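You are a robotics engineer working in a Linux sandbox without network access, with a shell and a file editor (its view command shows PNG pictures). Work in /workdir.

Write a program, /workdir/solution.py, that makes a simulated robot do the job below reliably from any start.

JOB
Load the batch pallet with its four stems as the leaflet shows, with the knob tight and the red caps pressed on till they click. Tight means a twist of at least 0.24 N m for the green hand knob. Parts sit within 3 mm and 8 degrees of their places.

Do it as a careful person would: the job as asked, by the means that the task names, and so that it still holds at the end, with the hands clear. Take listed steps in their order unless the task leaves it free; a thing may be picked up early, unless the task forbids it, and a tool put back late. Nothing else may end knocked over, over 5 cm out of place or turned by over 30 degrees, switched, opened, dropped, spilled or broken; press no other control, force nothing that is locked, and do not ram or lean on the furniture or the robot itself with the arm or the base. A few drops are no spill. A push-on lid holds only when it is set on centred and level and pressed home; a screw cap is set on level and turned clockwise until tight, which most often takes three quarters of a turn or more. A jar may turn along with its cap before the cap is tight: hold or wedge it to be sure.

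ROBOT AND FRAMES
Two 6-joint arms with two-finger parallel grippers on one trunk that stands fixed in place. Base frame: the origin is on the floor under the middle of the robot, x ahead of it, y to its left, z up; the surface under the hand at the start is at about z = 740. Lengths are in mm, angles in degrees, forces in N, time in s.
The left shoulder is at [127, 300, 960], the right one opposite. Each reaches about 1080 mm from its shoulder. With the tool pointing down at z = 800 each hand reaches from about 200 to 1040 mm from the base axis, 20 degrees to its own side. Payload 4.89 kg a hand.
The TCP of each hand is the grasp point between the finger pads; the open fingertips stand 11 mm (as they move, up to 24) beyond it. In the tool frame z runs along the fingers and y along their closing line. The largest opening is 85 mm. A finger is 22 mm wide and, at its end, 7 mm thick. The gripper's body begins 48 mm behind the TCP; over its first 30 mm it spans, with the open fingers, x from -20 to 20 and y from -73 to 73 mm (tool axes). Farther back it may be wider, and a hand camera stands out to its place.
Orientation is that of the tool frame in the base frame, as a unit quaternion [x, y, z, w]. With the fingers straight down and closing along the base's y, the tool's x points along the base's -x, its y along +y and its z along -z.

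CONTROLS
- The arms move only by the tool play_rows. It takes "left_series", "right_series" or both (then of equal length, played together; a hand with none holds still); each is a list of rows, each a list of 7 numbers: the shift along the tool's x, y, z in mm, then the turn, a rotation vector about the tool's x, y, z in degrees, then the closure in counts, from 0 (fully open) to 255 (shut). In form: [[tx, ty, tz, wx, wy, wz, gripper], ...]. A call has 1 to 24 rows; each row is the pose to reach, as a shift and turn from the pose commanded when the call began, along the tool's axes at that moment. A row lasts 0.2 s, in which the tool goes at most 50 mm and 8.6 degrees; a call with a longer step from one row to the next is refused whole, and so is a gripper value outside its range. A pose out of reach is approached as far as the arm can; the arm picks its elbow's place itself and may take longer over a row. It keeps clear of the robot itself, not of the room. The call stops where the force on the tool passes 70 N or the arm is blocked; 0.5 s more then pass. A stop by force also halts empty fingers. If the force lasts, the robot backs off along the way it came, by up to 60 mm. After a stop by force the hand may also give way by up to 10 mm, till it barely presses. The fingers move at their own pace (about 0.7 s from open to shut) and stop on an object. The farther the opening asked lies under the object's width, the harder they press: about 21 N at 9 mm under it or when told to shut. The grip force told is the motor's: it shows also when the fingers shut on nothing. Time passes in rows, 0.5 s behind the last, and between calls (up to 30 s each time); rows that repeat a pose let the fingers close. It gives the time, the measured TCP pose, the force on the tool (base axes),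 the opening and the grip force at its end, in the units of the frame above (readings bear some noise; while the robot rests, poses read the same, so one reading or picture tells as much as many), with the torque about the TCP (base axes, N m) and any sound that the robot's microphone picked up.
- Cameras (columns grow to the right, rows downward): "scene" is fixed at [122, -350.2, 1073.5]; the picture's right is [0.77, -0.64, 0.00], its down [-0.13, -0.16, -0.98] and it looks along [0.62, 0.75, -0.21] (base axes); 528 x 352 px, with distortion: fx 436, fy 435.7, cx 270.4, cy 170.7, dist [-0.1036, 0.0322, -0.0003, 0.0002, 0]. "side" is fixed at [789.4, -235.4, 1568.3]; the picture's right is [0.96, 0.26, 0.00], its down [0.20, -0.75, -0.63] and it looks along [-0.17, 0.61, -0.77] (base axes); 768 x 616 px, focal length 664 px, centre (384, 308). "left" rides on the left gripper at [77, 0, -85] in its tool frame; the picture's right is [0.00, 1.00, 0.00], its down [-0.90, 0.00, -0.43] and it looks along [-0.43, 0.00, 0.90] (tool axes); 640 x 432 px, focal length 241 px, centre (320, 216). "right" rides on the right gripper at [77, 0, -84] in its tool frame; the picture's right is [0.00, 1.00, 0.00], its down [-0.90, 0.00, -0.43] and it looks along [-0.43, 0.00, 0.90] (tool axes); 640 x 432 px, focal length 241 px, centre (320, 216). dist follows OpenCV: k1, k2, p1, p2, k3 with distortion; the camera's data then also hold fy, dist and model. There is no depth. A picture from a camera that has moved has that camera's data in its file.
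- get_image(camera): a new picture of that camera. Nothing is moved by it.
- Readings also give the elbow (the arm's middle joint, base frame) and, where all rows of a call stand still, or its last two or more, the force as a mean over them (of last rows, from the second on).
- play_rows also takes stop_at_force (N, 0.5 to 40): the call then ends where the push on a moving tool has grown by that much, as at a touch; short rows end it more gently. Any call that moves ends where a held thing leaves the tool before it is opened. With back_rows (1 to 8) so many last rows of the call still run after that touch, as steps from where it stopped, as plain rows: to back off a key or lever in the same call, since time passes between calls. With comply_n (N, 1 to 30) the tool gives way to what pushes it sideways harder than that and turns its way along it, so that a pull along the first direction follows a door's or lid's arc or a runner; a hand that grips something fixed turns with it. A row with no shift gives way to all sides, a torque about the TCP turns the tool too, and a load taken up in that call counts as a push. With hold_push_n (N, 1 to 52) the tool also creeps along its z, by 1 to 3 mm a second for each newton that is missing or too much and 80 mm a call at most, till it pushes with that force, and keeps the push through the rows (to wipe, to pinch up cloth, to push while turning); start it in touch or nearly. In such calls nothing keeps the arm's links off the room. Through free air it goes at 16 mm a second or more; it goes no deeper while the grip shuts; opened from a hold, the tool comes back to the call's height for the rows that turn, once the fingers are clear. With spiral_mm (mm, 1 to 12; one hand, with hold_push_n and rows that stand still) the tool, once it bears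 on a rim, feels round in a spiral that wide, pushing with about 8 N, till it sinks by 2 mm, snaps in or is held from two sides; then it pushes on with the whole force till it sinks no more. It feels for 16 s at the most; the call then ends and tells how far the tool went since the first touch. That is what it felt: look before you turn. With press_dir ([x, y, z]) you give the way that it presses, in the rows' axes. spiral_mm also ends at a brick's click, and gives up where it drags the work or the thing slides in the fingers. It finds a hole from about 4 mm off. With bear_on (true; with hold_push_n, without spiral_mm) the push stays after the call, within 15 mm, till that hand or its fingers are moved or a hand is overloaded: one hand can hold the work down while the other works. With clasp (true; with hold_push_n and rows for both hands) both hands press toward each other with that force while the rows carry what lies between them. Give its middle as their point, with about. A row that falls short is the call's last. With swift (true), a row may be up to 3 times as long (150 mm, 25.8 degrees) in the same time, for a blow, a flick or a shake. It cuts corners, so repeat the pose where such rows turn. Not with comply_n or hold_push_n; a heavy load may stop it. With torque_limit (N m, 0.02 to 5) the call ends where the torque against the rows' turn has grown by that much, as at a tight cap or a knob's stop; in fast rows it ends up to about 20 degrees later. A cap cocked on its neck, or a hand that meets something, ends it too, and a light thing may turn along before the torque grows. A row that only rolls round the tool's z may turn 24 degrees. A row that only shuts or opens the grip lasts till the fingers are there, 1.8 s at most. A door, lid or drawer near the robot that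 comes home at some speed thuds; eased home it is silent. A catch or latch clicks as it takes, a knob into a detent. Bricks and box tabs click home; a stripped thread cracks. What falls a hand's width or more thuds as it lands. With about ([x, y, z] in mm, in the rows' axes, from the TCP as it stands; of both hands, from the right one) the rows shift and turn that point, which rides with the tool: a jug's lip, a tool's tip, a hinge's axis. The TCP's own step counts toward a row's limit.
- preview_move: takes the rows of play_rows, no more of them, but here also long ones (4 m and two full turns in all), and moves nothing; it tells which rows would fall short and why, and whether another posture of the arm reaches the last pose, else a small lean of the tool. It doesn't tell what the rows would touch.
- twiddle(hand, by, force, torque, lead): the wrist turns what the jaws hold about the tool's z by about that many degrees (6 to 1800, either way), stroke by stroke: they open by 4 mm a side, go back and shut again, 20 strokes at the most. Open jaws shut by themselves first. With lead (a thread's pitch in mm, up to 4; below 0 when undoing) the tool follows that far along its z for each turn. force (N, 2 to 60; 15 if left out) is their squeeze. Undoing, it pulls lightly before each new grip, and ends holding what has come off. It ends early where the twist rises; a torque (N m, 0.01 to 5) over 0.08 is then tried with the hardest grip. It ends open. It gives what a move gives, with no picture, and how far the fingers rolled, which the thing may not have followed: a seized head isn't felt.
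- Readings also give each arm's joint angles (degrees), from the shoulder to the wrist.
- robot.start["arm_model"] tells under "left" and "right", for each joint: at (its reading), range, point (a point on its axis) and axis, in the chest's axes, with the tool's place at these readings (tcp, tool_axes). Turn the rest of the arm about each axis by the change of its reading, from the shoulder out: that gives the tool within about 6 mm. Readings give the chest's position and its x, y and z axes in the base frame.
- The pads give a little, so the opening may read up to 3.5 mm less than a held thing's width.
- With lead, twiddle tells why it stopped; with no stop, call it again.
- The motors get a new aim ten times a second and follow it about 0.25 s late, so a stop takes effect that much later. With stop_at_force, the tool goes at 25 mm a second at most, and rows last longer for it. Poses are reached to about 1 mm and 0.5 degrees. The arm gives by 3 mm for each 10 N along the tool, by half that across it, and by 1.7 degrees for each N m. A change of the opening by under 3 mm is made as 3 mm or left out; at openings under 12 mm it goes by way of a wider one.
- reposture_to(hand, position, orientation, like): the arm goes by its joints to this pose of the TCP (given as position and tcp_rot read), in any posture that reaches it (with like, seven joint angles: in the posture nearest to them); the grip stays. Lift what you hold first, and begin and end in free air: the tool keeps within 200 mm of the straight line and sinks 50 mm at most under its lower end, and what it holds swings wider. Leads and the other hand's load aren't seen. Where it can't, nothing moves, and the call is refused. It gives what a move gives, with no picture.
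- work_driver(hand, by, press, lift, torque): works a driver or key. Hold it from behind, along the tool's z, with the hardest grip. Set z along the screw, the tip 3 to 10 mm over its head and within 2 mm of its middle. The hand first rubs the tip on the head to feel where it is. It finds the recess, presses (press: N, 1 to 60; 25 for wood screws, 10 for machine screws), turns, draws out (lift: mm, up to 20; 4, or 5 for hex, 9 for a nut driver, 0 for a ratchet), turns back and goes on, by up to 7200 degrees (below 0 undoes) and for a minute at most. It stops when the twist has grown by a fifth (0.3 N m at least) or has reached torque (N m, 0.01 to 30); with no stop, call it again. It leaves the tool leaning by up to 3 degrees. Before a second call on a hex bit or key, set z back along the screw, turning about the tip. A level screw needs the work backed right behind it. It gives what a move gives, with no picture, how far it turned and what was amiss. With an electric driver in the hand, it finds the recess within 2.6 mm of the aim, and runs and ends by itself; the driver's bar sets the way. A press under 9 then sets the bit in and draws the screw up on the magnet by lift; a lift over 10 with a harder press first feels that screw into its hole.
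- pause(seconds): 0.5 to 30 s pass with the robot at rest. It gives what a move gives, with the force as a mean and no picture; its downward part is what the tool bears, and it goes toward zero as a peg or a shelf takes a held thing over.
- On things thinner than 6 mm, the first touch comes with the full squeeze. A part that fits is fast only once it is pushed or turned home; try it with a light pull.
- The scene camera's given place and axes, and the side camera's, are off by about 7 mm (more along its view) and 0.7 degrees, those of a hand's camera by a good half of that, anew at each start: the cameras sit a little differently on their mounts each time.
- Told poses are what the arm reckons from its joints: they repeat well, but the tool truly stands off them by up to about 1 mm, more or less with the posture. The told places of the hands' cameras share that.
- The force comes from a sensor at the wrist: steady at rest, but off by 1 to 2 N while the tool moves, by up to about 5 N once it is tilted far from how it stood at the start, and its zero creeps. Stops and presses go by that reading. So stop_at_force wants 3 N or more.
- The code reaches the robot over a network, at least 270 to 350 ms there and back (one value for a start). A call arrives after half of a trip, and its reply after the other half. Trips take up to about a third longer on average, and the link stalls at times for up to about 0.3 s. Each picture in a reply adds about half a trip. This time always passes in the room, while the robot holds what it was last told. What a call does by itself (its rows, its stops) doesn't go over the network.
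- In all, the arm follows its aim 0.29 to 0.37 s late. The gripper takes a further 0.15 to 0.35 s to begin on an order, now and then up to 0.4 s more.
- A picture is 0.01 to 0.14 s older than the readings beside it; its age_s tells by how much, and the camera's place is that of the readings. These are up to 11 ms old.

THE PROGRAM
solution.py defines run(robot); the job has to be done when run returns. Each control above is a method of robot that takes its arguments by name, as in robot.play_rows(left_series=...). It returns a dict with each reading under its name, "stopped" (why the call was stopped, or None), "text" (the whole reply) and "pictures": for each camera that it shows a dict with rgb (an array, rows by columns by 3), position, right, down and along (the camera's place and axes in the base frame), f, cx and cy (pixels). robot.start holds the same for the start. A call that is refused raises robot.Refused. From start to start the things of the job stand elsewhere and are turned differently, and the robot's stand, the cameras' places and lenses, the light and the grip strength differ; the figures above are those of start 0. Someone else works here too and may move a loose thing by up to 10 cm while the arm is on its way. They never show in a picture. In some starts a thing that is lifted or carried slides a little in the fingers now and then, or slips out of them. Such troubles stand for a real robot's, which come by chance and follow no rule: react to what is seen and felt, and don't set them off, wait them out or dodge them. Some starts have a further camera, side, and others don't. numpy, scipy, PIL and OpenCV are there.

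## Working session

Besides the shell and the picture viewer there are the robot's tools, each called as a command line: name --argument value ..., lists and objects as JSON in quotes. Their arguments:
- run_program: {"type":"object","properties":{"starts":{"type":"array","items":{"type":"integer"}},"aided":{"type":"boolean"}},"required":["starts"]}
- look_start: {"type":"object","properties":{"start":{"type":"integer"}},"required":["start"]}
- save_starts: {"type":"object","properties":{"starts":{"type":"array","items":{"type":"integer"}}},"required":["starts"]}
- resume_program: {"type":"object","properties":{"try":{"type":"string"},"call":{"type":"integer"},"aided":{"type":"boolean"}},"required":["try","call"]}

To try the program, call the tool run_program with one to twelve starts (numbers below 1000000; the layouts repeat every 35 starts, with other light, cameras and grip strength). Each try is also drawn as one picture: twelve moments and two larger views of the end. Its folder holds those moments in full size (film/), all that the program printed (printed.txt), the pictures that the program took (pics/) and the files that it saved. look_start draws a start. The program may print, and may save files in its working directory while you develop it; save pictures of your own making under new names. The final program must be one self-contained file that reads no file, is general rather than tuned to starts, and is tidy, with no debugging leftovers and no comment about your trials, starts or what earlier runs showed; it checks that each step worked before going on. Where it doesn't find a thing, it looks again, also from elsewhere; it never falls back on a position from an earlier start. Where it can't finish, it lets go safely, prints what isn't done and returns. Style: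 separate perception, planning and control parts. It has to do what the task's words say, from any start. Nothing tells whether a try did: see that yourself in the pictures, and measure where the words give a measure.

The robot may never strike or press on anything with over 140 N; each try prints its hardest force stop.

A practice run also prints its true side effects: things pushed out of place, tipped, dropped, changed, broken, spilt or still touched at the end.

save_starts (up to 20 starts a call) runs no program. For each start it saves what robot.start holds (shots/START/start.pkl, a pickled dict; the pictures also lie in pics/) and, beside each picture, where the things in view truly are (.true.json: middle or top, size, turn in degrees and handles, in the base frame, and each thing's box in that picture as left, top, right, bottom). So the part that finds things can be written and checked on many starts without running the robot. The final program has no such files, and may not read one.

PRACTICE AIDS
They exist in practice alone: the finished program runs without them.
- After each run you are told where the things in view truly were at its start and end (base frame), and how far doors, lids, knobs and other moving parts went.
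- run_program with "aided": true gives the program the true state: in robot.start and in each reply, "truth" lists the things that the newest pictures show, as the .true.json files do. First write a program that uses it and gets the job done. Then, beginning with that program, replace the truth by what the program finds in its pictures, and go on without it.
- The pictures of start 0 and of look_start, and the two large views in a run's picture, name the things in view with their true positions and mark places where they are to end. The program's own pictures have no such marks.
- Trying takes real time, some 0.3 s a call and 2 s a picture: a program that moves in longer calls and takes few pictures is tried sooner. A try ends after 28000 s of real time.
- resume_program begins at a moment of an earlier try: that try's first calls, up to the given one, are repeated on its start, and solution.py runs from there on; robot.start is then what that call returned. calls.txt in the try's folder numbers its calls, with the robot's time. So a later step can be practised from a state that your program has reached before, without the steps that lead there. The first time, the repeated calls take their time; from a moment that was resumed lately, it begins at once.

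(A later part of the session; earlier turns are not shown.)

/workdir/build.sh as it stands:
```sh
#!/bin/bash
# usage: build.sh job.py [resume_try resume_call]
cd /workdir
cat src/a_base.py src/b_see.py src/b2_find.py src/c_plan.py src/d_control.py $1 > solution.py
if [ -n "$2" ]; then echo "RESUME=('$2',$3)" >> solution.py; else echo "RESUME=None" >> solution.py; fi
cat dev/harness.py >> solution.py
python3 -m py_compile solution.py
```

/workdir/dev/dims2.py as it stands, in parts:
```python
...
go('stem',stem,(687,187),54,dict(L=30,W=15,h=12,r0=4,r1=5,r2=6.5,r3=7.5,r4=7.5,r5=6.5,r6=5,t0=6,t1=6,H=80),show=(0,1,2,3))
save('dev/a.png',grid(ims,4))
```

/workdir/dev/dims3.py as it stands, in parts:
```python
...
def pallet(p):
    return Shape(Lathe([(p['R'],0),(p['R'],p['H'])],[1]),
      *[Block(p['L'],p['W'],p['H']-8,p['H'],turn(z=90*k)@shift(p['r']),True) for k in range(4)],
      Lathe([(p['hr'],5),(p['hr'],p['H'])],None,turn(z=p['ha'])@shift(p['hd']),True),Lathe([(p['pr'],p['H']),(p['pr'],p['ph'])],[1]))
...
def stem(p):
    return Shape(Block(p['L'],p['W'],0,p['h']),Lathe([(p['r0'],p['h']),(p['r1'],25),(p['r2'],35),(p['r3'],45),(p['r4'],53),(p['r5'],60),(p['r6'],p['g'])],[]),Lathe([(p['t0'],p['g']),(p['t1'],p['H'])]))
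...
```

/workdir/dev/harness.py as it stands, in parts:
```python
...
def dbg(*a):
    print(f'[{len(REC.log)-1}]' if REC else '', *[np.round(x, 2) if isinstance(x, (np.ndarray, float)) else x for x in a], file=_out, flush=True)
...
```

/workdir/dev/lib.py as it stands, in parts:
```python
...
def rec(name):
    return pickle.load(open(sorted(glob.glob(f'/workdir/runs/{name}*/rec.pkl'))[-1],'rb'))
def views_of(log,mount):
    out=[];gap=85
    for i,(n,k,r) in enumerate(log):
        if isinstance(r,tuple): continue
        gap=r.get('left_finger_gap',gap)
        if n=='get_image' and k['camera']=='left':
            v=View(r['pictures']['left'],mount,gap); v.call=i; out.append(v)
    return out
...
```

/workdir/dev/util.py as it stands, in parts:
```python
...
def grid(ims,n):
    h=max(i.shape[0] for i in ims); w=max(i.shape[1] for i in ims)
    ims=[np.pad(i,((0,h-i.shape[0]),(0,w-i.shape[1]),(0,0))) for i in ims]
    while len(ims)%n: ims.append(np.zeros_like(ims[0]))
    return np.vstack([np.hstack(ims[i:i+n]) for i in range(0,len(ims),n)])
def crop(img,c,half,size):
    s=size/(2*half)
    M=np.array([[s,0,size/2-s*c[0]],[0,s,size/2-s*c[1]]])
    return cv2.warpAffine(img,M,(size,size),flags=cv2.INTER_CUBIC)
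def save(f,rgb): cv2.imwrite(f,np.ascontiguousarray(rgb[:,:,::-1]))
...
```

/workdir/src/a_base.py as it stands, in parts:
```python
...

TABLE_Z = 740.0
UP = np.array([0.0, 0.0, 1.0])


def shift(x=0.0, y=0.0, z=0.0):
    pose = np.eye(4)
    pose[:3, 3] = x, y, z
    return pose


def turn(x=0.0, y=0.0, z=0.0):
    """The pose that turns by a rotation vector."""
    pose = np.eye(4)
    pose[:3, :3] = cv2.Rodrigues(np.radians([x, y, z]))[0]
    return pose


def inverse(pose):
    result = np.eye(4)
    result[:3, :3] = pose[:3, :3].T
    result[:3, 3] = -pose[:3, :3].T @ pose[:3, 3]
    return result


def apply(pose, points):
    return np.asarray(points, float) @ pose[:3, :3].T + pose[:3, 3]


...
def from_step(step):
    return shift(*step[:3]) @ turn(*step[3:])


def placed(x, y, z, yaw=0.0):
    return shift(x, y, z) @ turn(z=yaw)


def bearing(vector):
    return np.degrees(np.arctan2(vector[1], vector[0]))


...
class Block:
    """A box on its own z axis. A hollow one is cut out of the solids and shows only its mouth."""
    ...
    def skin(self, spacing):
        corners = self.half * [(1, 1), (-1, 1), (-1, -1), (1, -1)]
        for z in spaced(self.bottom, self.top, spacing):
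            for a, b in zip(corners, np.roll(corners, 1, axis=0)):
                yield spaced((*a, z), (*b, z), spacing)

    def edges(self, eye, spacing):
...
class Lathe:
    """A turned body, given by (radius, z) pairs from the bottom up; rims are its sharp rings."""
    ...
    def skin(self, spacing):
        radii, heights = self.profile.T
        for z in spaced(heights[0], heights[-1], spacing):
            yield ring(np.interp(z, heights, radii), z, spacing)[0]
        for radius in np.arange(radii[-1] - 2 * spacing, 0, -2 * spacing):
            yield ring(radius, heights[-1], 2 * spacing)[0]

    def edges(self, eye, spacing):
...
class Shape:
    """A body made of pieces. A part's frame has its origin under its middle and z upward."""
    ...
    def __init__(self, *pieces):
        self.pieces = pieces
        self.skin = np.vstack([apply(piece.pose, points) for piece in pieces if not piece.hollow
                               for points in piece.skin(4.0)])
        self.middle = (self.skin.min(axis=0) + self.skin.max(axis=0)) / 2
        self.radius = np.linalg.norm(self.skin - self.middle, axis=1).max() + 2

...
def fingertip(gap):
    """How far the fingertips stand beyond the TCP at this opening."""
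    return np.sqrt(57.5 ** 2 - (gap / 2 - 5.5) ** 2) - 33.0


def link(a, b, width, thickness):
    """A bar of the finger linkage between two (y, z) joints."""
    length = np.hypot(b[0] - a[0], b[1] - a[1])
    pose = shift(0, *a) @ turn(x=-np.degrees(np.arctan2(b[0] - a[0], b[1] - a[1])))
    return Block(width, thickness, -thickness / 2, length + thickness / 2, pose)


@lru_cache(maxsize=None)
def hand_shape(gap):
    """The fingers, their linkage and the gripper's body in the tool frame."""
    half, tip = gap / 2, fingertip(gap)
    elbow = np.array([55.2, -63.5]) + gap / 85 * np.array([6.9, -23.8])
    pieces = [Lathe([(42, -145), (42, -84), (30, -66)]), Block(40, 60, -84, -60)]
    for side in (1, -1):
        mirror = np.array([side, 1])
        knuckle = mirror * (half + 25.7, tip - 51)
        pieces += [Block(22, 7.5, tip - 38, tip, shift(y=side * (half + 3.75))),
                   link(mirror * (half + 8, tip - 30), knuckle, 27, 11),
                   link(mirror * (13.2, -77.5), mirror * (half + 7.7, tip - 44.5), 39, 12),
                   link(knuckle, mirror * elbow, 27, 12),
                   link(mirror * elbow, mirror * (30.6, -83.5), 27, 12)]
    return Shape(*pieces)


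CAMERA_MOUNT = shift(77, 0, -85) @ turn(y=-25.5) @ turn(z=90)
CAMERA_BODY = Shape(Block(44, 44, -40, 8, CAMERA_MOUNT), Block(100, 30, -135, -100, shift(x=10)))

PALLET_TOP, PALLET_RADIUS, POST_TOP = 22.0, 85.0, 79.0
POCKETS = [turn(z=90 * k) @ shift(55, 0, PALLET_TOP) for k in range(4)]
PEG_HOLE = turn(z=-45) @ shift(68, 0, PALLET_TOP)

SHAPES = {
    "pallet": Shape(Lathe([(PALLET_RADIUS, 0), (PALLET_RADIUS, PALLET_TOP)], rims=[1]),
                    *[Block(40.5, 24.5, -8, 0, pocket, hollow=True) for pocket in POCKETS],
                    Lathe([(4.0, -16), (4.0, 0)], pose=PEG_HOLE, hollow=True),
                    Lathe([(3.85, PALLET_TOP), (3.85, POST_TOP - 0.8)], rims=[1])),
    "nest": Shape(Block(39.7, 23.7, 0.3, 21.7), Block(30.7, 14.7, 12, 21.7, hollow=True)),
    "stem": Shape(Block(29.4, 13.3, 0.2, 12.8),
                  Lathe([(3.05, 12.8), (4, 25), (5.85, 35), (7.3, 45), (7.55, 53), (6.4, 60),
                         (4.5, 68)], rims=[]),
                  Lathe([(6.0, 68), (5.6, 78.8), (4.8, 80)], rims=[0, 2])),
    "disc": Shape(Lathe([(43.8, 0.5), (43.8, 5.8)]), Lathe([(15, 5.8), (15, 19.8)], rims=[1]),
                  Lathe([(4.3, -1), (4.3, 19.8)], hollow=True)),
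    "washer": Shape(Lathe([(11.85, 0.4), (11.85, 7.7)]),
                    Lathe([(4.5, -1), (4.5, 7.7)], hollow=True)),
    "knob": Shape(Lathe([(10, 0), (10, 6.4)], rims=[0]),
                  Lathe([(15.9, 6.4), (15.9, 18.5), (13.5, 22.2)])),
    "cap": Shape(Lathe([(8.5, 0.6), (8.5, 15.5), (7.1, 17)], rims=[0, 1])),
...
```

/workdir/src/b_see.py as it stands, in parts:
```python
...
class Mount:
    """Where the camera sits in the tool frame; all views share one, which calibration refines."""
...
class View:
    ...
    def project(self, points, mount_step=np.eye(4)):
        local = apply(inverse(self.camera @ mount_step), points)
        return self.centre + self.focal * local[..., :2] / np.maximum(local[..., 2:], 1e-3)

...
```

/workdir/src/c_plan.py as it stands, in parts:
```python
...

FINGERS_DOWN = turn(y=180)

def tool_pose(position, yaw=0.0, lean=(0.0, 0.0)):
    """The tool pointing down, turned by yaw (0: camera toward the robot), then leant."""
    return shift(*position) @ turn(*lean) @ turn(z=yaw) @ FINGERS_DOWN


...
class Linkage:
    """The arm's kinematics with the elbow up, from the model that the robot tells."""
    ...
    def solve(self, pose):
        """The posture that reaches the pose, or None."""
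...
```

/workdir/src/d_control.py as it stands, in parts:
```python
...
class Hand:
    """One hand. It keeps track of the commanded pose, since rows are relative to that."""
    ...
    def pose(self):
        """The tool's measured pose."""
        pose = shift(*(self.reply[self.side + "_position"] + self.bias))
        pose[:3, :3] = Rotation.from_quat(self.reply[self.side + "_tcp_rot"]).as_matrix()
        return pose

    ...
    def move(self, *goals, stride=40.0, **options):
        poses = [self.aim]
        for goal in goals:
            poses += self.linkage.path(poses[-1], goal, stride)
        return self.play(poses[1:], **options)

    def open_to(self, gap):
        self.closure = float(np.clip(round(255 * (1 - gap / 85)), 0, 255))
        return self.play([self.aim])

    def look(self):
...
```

```bash
cd /workdir && cat runs/012_start24/log.txt runs/013_start24/log.txt | cut -c1-270
```

```text
[2] 1.2 0 0 4.6 [ 0.1   0.08  9.9   0.09 -0.33 -0.25] [0.7 0.9 2. ] ['the left tool went since the first touch: [1.1, 0.4, -7.8]', 'stopped in row 3 (left hand): it sank and bears again, or is held from two sides; the commanded']
[5] 0 -1.2 0 5.6 [-0.09  0.19  9.8   0.03 -0.11 -0.61] [0.2 0.1 1.5] ['the left tool went since the first touch: [-0.8, 1.5, -7.9]', 'stopped in row 3 (left hand): it sank and bears again, or is held from two sides; the commanded']
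[8] -1 1 1 5.0 [-0.45  0.21  9.8   0.17 -0.19 -0.36] [ 0.3 -0.6  1.3] ['the left tool went since the first touch: [-0.2, -0.7, -7.8]', 'stopped in row 3 (left hand): it sank and bears again, or is held from two sides; the commanded']
[11] 0 0 2 6.6 [-0.42  0.35  9.8   0.17 -0.19 -0.47] [-0.2  0.2  1.6] ['the left tool went since the first touch: [0.0, 0.2, -7.4]', 'stopped in row 3 (left hand): it sank and bears again, or is held from two sides; the commanded']
[14] 1.5 1.5 -1.5 5.4 [-0.01  0.25  9.8   0.06 -0.22 -0.36] [0.  0.  1.8] ['the left tool went since the first touch: [1.7, 0.0, -8.0]', 'stopped in row 3 (left hand): it sank and bears again, or is held from two sides; the commanded']
[17] -2 0 0 5.2 [-0.25  0.45  9.6   0.5  -0.1  -0.5 ] [ 0.  -0.1  1.4] ['the left tool went since the first touch: [-1.6, -1.2, -7.8]', 'stopped in row 3 (left hand): it sank and bears again, or is held from two sides; the commanded']
[20] peck 0 -1.5 [-1.77  0.21] [-2.02  0.06  1.7 ]
[23] peck 0 -1 [-1.13 -0.45] [-0.67 -0.4   6.6 ]
[26] peck 0 -0.5 [-0.6  -0.37] [-0.45 -0.38  7.2 ]
[29] peck 0 0 [-0.65 -0.28] [-0.16 -0.09  7.  ]
[32] peck 0 0.5 [ 0.5  -0.63] [ 1.97 -0.91  1.8 ]
[35] peck 0 1 [ 1.12 -0.49] [ 1.29 -0.38  1.8 ]
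[38] peck 0 1.5 [ 1.32 -0.25] [ 1.26 -0.52  1.7 ]
[41] peck 1 -1.5 [-0.13 -0.55] [-0.25 -0.15  2.9 ]
[44] peck 1 -1 [-0.24 -1.91] [-0.05 -1.44  1.6 ]
[47] peck 1 -0.5 [ 0.42 -0.68] [ 0.07 -0.3   2.7 ]
[50] peck 1 0 [-0.05 -0.5 ] [ 0.08 -0.29  6.5 ]
[53] peck 1 0.5 [ 0.04 -0.45] [-0.44 -0.02  6.4 ]
[56] peck 1 1 [0.46 0.4 ] [-0.17  0.49  6.5 ]
[59] peck 1 1.5 [0.45 0.98] [-0.12  0.4   2.4 ]
[60] cpu 0.33
[2] 1.2 0 0 18.5 [-1.52 -1.73 13.61 -0.18 -0.17  1.78] [-1.8  2.8  7.9] ['the left tool went since the first touch: [2.2, -0.6, -1.0]']
[5] 0 -1.2 0 5.1 [ 0.44 -1.09 13.3  -0.31 -0.57  0.25] [-0.2  0.3  1.6] ['the left tool went since the first touch: [0.0, -1.0, -9.6]', 'stopped in row 3 (left hand): it sank and bears again, or is held from two sides; the commanded']
[8] -1 1 1 18.9 [-0.2   2.04 15.8   0.44 -0.23  2.39] [ 2.5 -1.4  6.3] ['the left tool went since the first touch: [-1.9, 0.4, -2.0]']
[11] 0 0 2 18.2 [-0.12  1.42  6.9   0.54 -0.2   1.3 ] [ 0.6 -1.5  6.3] ['the left tool went since the first touch: [-1.1, 1.8, -1.2]']
[14] 1.5 1.5 -1.5 18.1 [ 1.7  -1.1   7.59  0.15 -0.55 -1.31] [0.8 2.4 6.8] ['the left tool went since the first touch: [1.0, -2.7, -0.8]']
[17] -2 0 0 18.2 [-0.57 -2.75  8.31  0.16 -0.55  0.83] [1.7 1.9 7.6] ['the left tool went since the first touch: [0.1, -2.9, -0.8]']
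[20] peck 0 -1.5 [-2.1  -0.61] [-1.91 -0.64  6.12]
[23] peck 0 -1 [-1.83 -0.67] [-1.25  0.01  6.61]
[26] peck 0 -0.5 [-1.12 -0.11] [-0.57 -0.51  6.11]
[29] peck 0 0 [-0.68 -0.42] [-0.69 -0.7   6.51]
[32] peck 0 0.5 [-0.34 -0.21] [ 0.25 -0.7   6.4 ]
[35] peck 0 1 [-0.15 -0.33] [ 1.19 -0.11  6.19]
[38] peck 0 1.5 [1.11 0.11] [ 0.83 -0.1   6.49]
[41] peck 1 -1.5 [ 0.06 -1.61] [-0.24 -1.6   6.7 ]
[44] peck 1 -1 [-0.15 -1.27] [-0.35 -1.43  6.6 ]
[47] peck 1 -0.5 [-0.3 -1.6] [-0.62 -0.42  6.51]
[50] peck 1 0 [-0.43 -0.27] [-0.68 -0.34  6.41]
[53] peck 1 0.5 [-0.4  -0.13] [-0.07  0.75  6.3 ]
[56] peck 1 1 [-0.07  0.67] [-0.43  0.76  6.3 ]
[59] peck 1 1.5 [-0.22  0.92] [-0.9   1.53  6.51]
[60] cpu 0.44
```

```bash
cd /workdir && cat > solution.py <<'E'
E
cat > dev/j_hand.py <<'E'

def run(robot):
    R=Hand(robot,'right'); L=Hand(robot,'left')
    L.move(tool_pose((560,330,1150),0)); 
    R.move(tool_pose((560,-130,1000),0))
    L.move(tool_pose((560,200,1150),-90,(-55,0)))
    for yaw in (0,45,90):
        R.move(tool_pose((560,-130,1000),yaw)); L.look()
    R.open_to(20); L.look()
    dbg(vars(L.linkage))
E
./build.sh dev/j_hand.py
```

```text
(no output)
```

run_program --starts '[24]'

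```text
start 24: the program ran to its end; ended at 20 s after 11 calls; force stops 0; side effects: none; picture: runs/014_start24/film.png
truly, at the start (base frame, mm): round batch pallet middle [547.0, 413.0, 780.0], turned 31.0 degrees; blue stem nest middle [599.0, 721.0, 751.0], turned 142.0 degrees; blasted stem middle [779.0, 242.0, 780.0], turned 126.0 degrees; blue stem nest middle [578.0, 604.0, 751.0], turned 75.0 degrees; blasted stem middle [767.0, 314.0, 780.0], turned -126.0 degrees; blue stem nest middle [660.0, 803.0, 751.0], turned -37.0 degrees; blasted stem middle [566.0, 250.0, 780.0], turned 164.0 degrees; blue stem nest middle [518.0, 640.0, 751.0], turned 54.0 degrees; blasted stem middle [751.0, 52.0, 780.0], turned 72.0 degrees; black clamp disc middle [710.0, 603.0, 750.0], turned -77.0 degrees; thick brass washer middle [734.0, 691.0, 744.0], turned -160.0 degrees; yellow batch peg middle [512.0, 224.0, 758.0], turned 93.0 degrees; red masking cap middle [690.0, 359.0, 748.0], turned -152.0 degrees; red masking cap middle [484.0, 183.0, 748.0], turned -58.0 degrees; red masking cap middle [795.0, 167.0, 748.0], turned 94.0 degrees; red masking cap middle [588.0, 108.0, 748.0], turned 95.0 degrees
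truly, at the end (base frame, mm): round batch pallet middle [547.0, 413.0, 780.0], turned 31.0 degrees; blue stem nest middle [599.0, 721.0, 751.0], turned 142.0 degrees; blasted stem middle [779.0, 242.0, 780.0], turned 126.0 degrees; blue stem nest middle [578.0, 604.0, 751.0], turned 75.0 degrees; blasted stem middle [767.0, 314.0, 780.0], turned -126.0 degrees; blue stem nest middle [660.0, 803.0, 751.0], turned -37.0 degrees; blasted stem middle [566.0, 250.0, 780.0], turned 164.0 degrees; blue stem nest middle [518.0, 640.0, 751.0], turned 54.0 degrees; blasted stem middle [751.0, 52.0, 780.0], turned 72.0 degrees; black clamp disc middle [710.0, 603.0, 750.0], turned -77.0 degrees; thick brass washer middle [734.0, 691.0, 744.0], turned -160.0 degrees; yellow batch peg middle [512.0, 224.0, 758.0], turned 93.0 degrees; red masking cap middle [690.0, 359.0, 748.0], turned -152.0 degrees; red masking cap middle [484.0, 183.0, 748.0], turned -58.0 degrees; red masking cap middle [795.0, 167.0, 748.0], turned 94.0 degrees; red masking cap middle [588.0, 108.0, 748.0], turned 95.0 degrees
```

```bash
cd /workdir && cat runs/014_start24/log.txt | cut -c1-500; python3 - <<'E'
exec(open('dev/lib.py').read())
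log=rec('014_start24'); m=Mount(); m.pose=CAMERA_MOUNT@from_step([-0.06,-1.8,-5.19,0.32,0.3,-0.21])
V=views_of(log,m); ims=[]
for v,yaw,gap in zip(V,(0,45,90,90),(85,85,85,20)):
    T=tool_pose((560,-130,1000),yaw)
    c=v.project(apply(T,(0,0,-100))); half=110; size=750
    im=crop((255*(v.rgb/255)**.55).astype(np.uint8),c,half,size).copy()
    for sh,col in ((hand_shape(gap),(0,255,255)),(CAMERA_BODY,(255,0,255))):
        p,_=sh.edges(apply(inverse(T),v.eye),2.5)
        for q in (v.project(apply(T,p))-c)*size/2/half+size/2: cv2.circle(im,(int(q[0]),int(q[1])),1,col,-1)
    ims.append(im)
save('dev/a.png',grid(ims,2))
E
```

```text
[11] {'base': array([ 60.1, 420. , 960. ]), 'upper': np.float64(425.01185685476554), 'fore': np.float64(391.97841479121945), 'shoulder_aside': np.float64(-137.9764), 'elbow_aside': np.float64(-6.96297999999999), 'wrist_aside': np.float64(-134.02703000000008), 'wrist_link': np.float64(99.98225040547986), 'tool_length': np.float64(242.1202128357392)}
[11] cpu 0.15
```

View /workdir/dev/a.png

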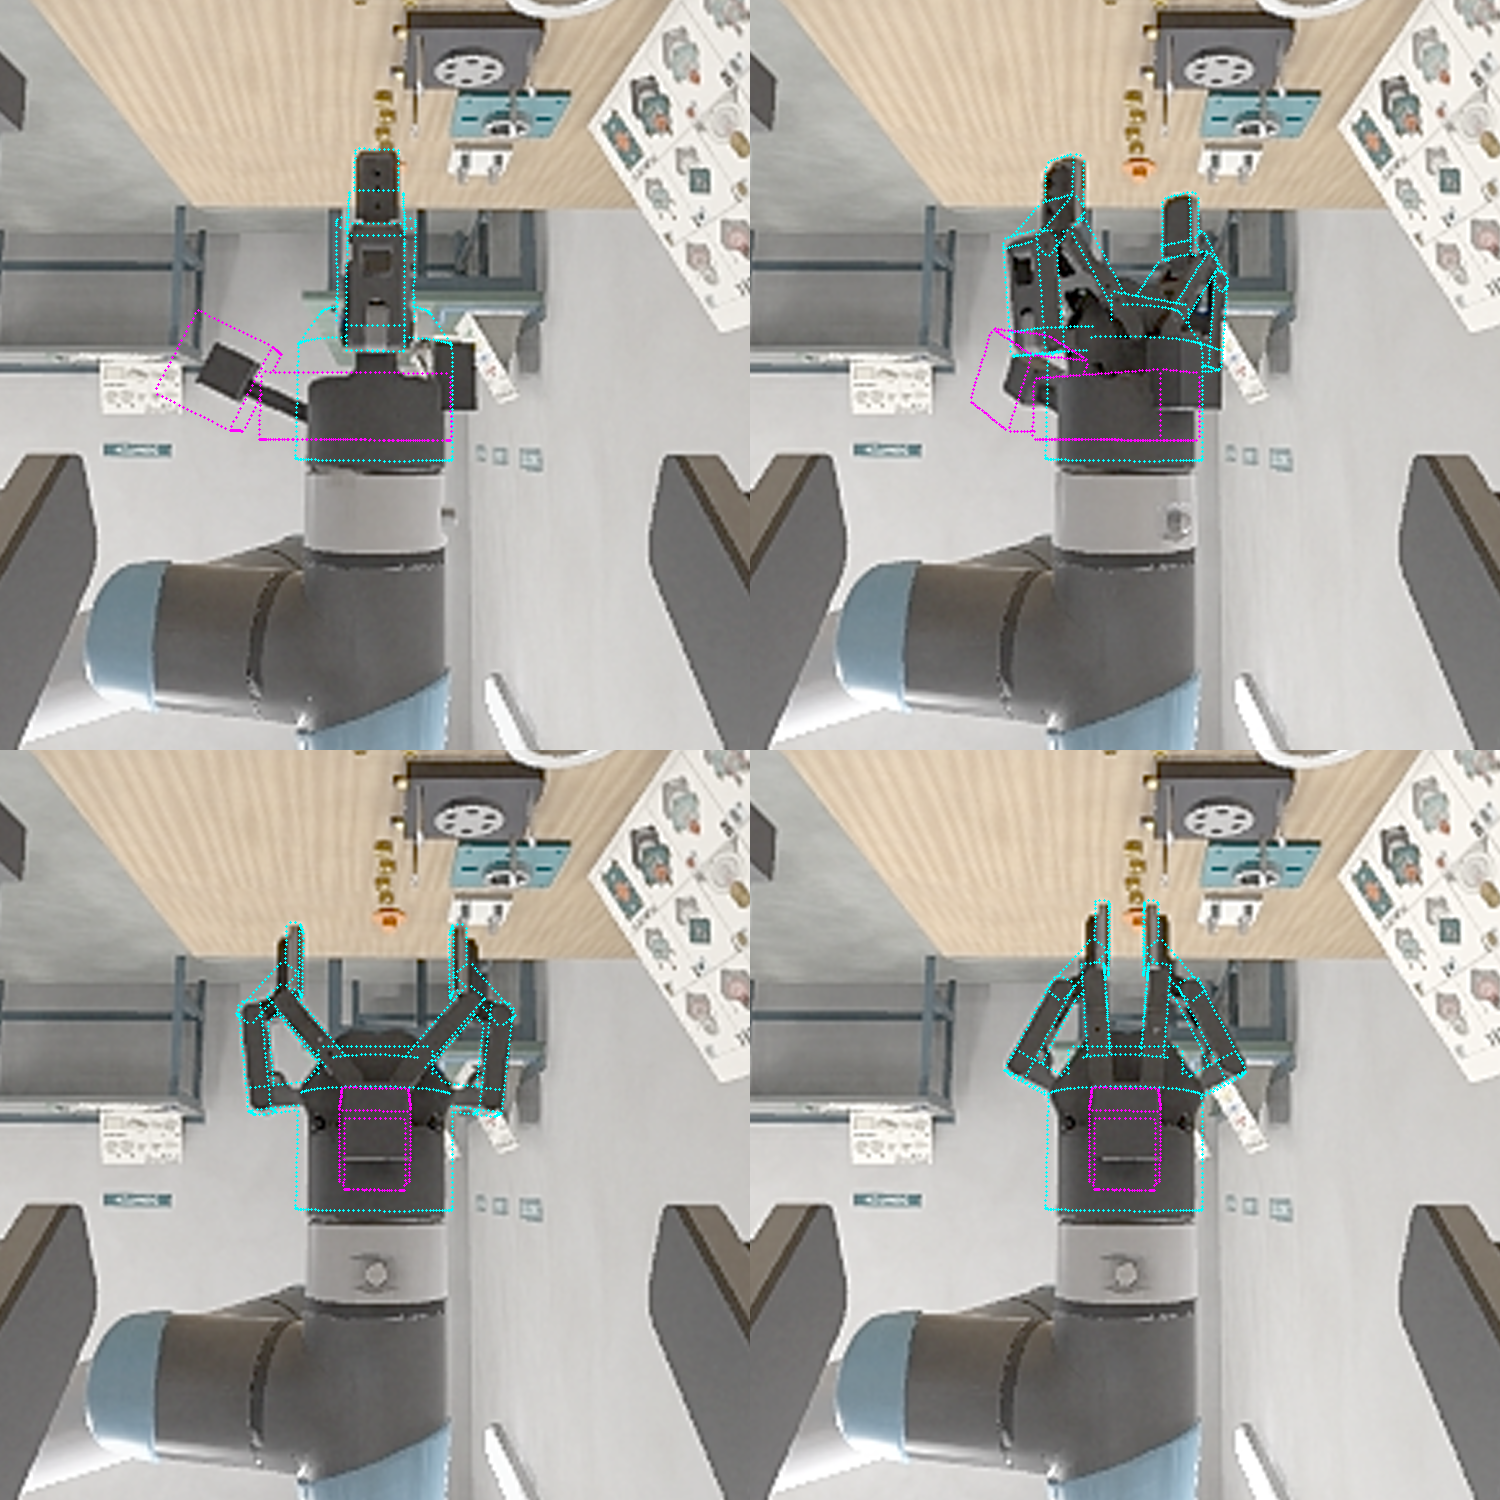

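```bash
cd /workdir && python3 - <<'E'
s=open('src/a_base.py').read()
head=s[:s.index('@lru_cache(maxsize=None)\ndef hand_shape')]
head=head.replace('''        self.pieces = pieces
        self.skin = np.vstack([apply(piece.pose, points) for piece in pieces if not piece.hollow
                               for points in piece.skin(4.0)])
''','''        self.pieces = pieces
        self.solids = [apply(piece.pose, np.vstack(list(piece.skin(4.0))))
                       for piece in pieces if not piece.hollow]
        self.skin = np.vstack(self.solids)
''').replace('''TABLE_Z = 740.0
UP = np.array([0.0, 0.0, 1.0])
''','''UP = np.array([0.0, 0.0, 1.0])
''').replace('''def placed(x, y, z, yaw=0.0):
    return shift(x, y, z) @ turn(z=yaw)
''','''def placed(x, y, z, yaw=0.0):
    return shift(x, y, z) @ turn(z=yaw)


def turned_about(point, rotation):
    return shift(*point) @ rotation @ shift(*-np.asarray(point))
''')
tail='''@lru_cache(maxsize=None)
def hand_shape(gap):
    """The fingers, their linkage and the palm in the tool frame, at an opening in whole mm."""
    half, tip = gap / 2, fingertip(gap)
    elbow = np.array([55.2, -63.5]) + gap / 85 * np.array([6.9, -23.8])
    pieces = [Block(40, 84, -102, -66), Block(34, 56, -66, -50)]
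    for side in (1, -1):
        mirror = np.array([side, 1])
        knuckle = mirror * (half + 25.7, tip - 51)
        pieces += [Block(22, 7.5, tip - 38, tip, shift(y=side * (half + 3.75))),
                   Block(16, 5, tip - 38, tip - 11, shift(y=side * (half + 10))),
                   link(mirror * (half + 8, tip - 30), knuckle, 27, 11),
                   link(mirror * (13.2, -77.5), mirror * (half + 7.7, tip - 44.5), 39, 12),
                   link(knuckle, mirror * elbow, 30, 12),
                   link(mirror * elbow, mirror * (30.6, -83.5), 30, 12)]
    return Shape(*pieces)


FINGERS_DOWN = turn(y=180)
PAD_HALF_WIDTH = 11.0
CAMERA_MOUNT = shift(77, 0, -85) @ turn(y=-25.5) @ turn(z=90)
HAND_BODY = Shape(Lathe([(40, -245), (40, -100)]), Block(20, 34, -122, -82, shift(x=-44)),
                  Block(34, 34, -32, 6, CAMERA_MOUNT), Block(40, 16, -125, -100, shift(x=55)))


@dataclass(frozen=True, eq=False)
class Grip:
    """A stretch of a part's axis that the pads can hold; floor is the lowest they may reach."""
    width: float
    low: float
    high: float
    sides: tuple = tuple(range(0, 360, 15))  # turns of the closing line from the part's y axis
    floor: float = 1.0


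@dataclass(frozen=True, eq=False)
class Kind:
    """A kind of part. Its first grip is the one by which it goes onto the pallet."""
    name: str
    colour: str
    shape: Shape
    grips: tuple = ()
    tumbles: tuple = ()  # the turns from upright into the other ways in which it can rest
    oblong: bool = False


PALLET_TOP, PALLET_RADIUS, POST_TOP = 22.0, 85.0, 79.0
POCKETS = [turn(z=90 * k) @ shift(55, 0, PALLET_TOP) for k in range(4)]
PEG_HOLE = turn(z=-45) @ shift(68, 0, PALLET_TOP)
ON_SIDE, ON_END, ON_HEAD = turn(x=90), turn(y=90), turn(y=180)

PALLET = Kind("pallet", "grey", Shape(
    Lathe([(PALLET_RADIUS, 0), (PALLET_RADIUS, PALLET_TOP)], rims=[1]),
    *[Block(40.5, 24.5, -8, 0, pocket, hollow=True) for pocket in POCKETS],
    Lathe([(4.0, -14), (4.0, 0)], pose=PEG_HOLE, hollow=True),
    Lathe([(3.85, PALLET_TOP), (3.85, POST_TOP - 0.8)], rims=[1])))
NEST = Kind("nest", "blue", Shape(
    Block(39.7, 23.7, 0.3, 21.7), Block(30.7, 14.7, 12, 21.7, hollow=True)),
    (Grip(24, 10.5, 21.7, (0, 180)), Grip(40, 8, 21.7, (90, 270))),
    (ON_SIDE, ON_END, ON_HEAD), oblong=True)
STEM = Kind("stem", "grey", Shape(
    Block(29.4, 13.3, 0.2, 12.8),
    Lathe([(3.05, 12.8), (4, 25), (5.85, 35), (7.3, 45), (7.55, 53), (6.4, 60), (4.5, 68)], rims=[]),
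    Lathe([(6.0, 68), (5.6, 78.8), (4.8, 80)], rims=[0, 2])),
    (Grip(12, 66.5, 79), Grip(29.5, 2, 12.8, (90, 270)), Grip(13.3, 2, 12.8, (0, 180))),
    (turn(x=89), turn(y=97.7)), oblong=True)
DISC = Kind("disc", "black", Shape(
    Lathe([(43.8, 0.5), (43.8, 5.8)]), Lathe([(15, 5.8), (15, 19.8)], rims=[1]),
    Lathe([(4.3, -1), (4.3, 19.8)], hollow=True)),
    (Grip(30, 8, 19.8, floor=7.5),))
WASHER = Kind("washer", "yellow", Shape(
    Lathe([(11.85, 0.4), (11.85, 7.7)]), Lathe([(4.5, -1), (4.5, 7.7)], hollow=True),
    Lathe([(4.5, -4), (4.5, -0.4)], pose=ON_HEAD, hollow=True)),
    (Grip(24, 1.5, 7.7),), (ON_END,))
KNOB = Kind("knob", "green", Shape(
    Lathe([(10, 0), (10, 6.4)], rims=[0]), Lathe([(15.9, 6.4), (15.9, 18.5), (13.5, 22.2)]),
    Lathe([(4.3, -12), (4.3, 0)], pose=ON_HEAD, hollow=True)),
    (Grip(32, 8, 18.5),), (ON_END, ON_HEAD))
CAP = Kind("cap", "red", Shape(
    Lathe([(8.5, 0.6), (8.5, 15.5), (7.1, 17)], rims=[0, 1]),
    Lathe([(6.2, -12), (6.2, -0.6)], pose=ON_HEAD, hollow=True)),
    (Grip(17, 4, 15.5),), (ON_END, ON_HEAD))
PEG = Kind("peg", "yellow", Shape(
    Lathe([(3.7, 0.8), (3.7, 15)], rims=[0]), Lathe([(8.9, 15), (8.9, 35.3)])),
    (Grip(18, 21, 35.3),), (ON_END, ON_HEAD))


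@dataclass(eq=False)
class Thing:
    """A part, or the pallet, and where it is."""
    kind: Kind
    pose: np.ndarray

    @property
    def shape(self):
        return self.kind.shape

    @property
    def middle(self):
        return apply(self.pose, self.shape.middle)

    @property
    def yaw(self):
        return bearing(self.pose[:3, 0])


def resting(kind, rotation, point):
    """The pose of a part that is turned so and rests at the height of the point, centred over it."""
    x, y, _ = apply(rotation, kind.shape.middle)
    return shift(*np.subtract(point, (x, y, apply(rotation, kind.shape.skin)[:, 2].min()))) @ rotation


@dataclass(eq=False)
class Seat:
    """A part's place in the pallet's frame, and the part once it is there."""
    kind: Kind
    pose: np.ndarray
    way_in: float  # how far the part sinks from where it first meets its seat
    base: "Seat" = None  # the seat whose part it goes into or onto
    part: Thing = None


def leaflet_seats():
    """The seats in the order of the leaflet's steps."""
    nests = [Seat(NEST, pocket @ shift(z=-8), 8) for pocket in POCKETS]
    stems = [Seat(STEM, nest.pose @ shift(z=11.7), 10.3, nest) for nest in nests]
    clamp = [Seat(DISC, shift(z=38.3), POST_TOP - 38.3), Seat(WASHER, shift(z=58.3), POST_TOP - 58.3),
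             Seat(KNOB, shift(z=66.3), POST_TOP - 66.3)]
    caps = [Seat(CAP, stem.pose @ shift(z=68), 12, stem) for stem in stems]
    return nests + stems + clamp + caps + [Seat(PEG, PEG_HOLE @ shift(z=-14.3), 14.3)]
'''
open('src/a_base.py','w').write(head+tail)
E
cat > dev/post_check.py <<'E'
exec(open('/workdir/dev/lib.py').read())
for name in ('006_start0','006_start10','006_start12','006_start20','006_start32','006_start4','007_start4'):
    log=rec(name); K=Linkage(log[0][2],'left')
    for i,(n,k,r) in enumerate(log):
        if not isinstance(r,tuple) and ('leant' in r['text'] or r.get('stopped')):
            T=shift(*r['left_position']); T[:3,:3]=Rotation.from_quat(r['left_tcp_rot']).as_matrix()
            p=K.solve(T); print(name,i,r['left_position'],round(p.swing,1),[l for l in r['text'].split('\n') if 'leant' in l or 'stopped' in l])
            print('   forearm',p.limbs[1][0].round(),p.limbs[1][1].round())
E
sed -i 's/^FINGERS_DOWN = turn(y=180)$//' src/c_plan.py; python3 dev/post_check.py | cut -c1-260; cat dev/j_post2.py
```

```text
007_start4 6 [463.5, 411.5, 899.9] 18.1 ['the left forearm leant on something, up to 25 N']
   forearm [  36.  405. 1384.] [ 330.  501. 1142.]
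007_start4 7 [459.3, 367.9, 959.9] 11.8 ['the left forearm leant on something, up to 26 N']
   forearm [  -7.  399. 1379.] [ 335.  470. 1201.]
007_start4 25 [569.6, 514.1, 850.1] 25.4 ['the left forearm leant on something, up to 17 N']
   forearm [ 173.  466. 1367.] [ 425.  585. 1092.]
007_start4 26 [577.5, 392.3, 910.3] 11.7 ['the left forearm leant on something, up to 18 N']
   forearm [ 140.  429. 1377.] [ 454.  494. 1152.]
007_start4 45 [571.9, 739.4, 850.6] 25.8 ['the left forearm leant on something, up to 37 N']
   forearm [ 296.  526. 1297.] [514. 632. 990.]
007_start4 46 [633.1, 609.9, 909.9] 12.3 ['the left forearm leant on something, up to 38 N']
   forearm [ 277.  460. 1323.] [ 550.  519. 1049.]
007_start4 68 [760.6, 636.7, 850.3] 27.7 ['the left forearm leant on something, up to 27 N']
   forearm [ 309.  543. 1282.] [ 613.  702. 1092.]
007_start4 69 [791.7, 441.6, 910.9] 12.2 ['the left forearm leant on something, up to 28 N']
   forearm [ 312.  467. 1299.] [ 667.  544. 1153.]

def run(robot):
    L=Hand(robot,'left'); K=L.linkage
    def pose_at(sw,rad,z,lean):
        R=turn(z=sw)@tool_pose((0,0,z),0,(lean,0))
        w=K.base+rad*heading(sw)+K.wrist_aside*heading(sw+90)
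        return shift(*(w[:2]-K.wrist(R)[:2]))@R
    for rad,z,lean in ((380,900,0),(500,850,0),(600,850,55),(720,850,0),(860,900,0)):
        L.move(pose_at(12,rad,z+60,lean)); 
        for sw in np.arange(16,32,.6):
            g=pose_at(sw,rad,z,lean); r=L.move(g)
            t=[l for l in r['text'].split('\n') if 'lean' in l]
            if t or r['stopped']:
                p=K.solve(g); dbg(rad,z,lean,'swing',float(sw),r['left_joint angles'][0],r['left_elbow'],p.limbs[1][1],t,r['stopped']); break
        L.move(pose_at(12,rad,z+60,lean))
```

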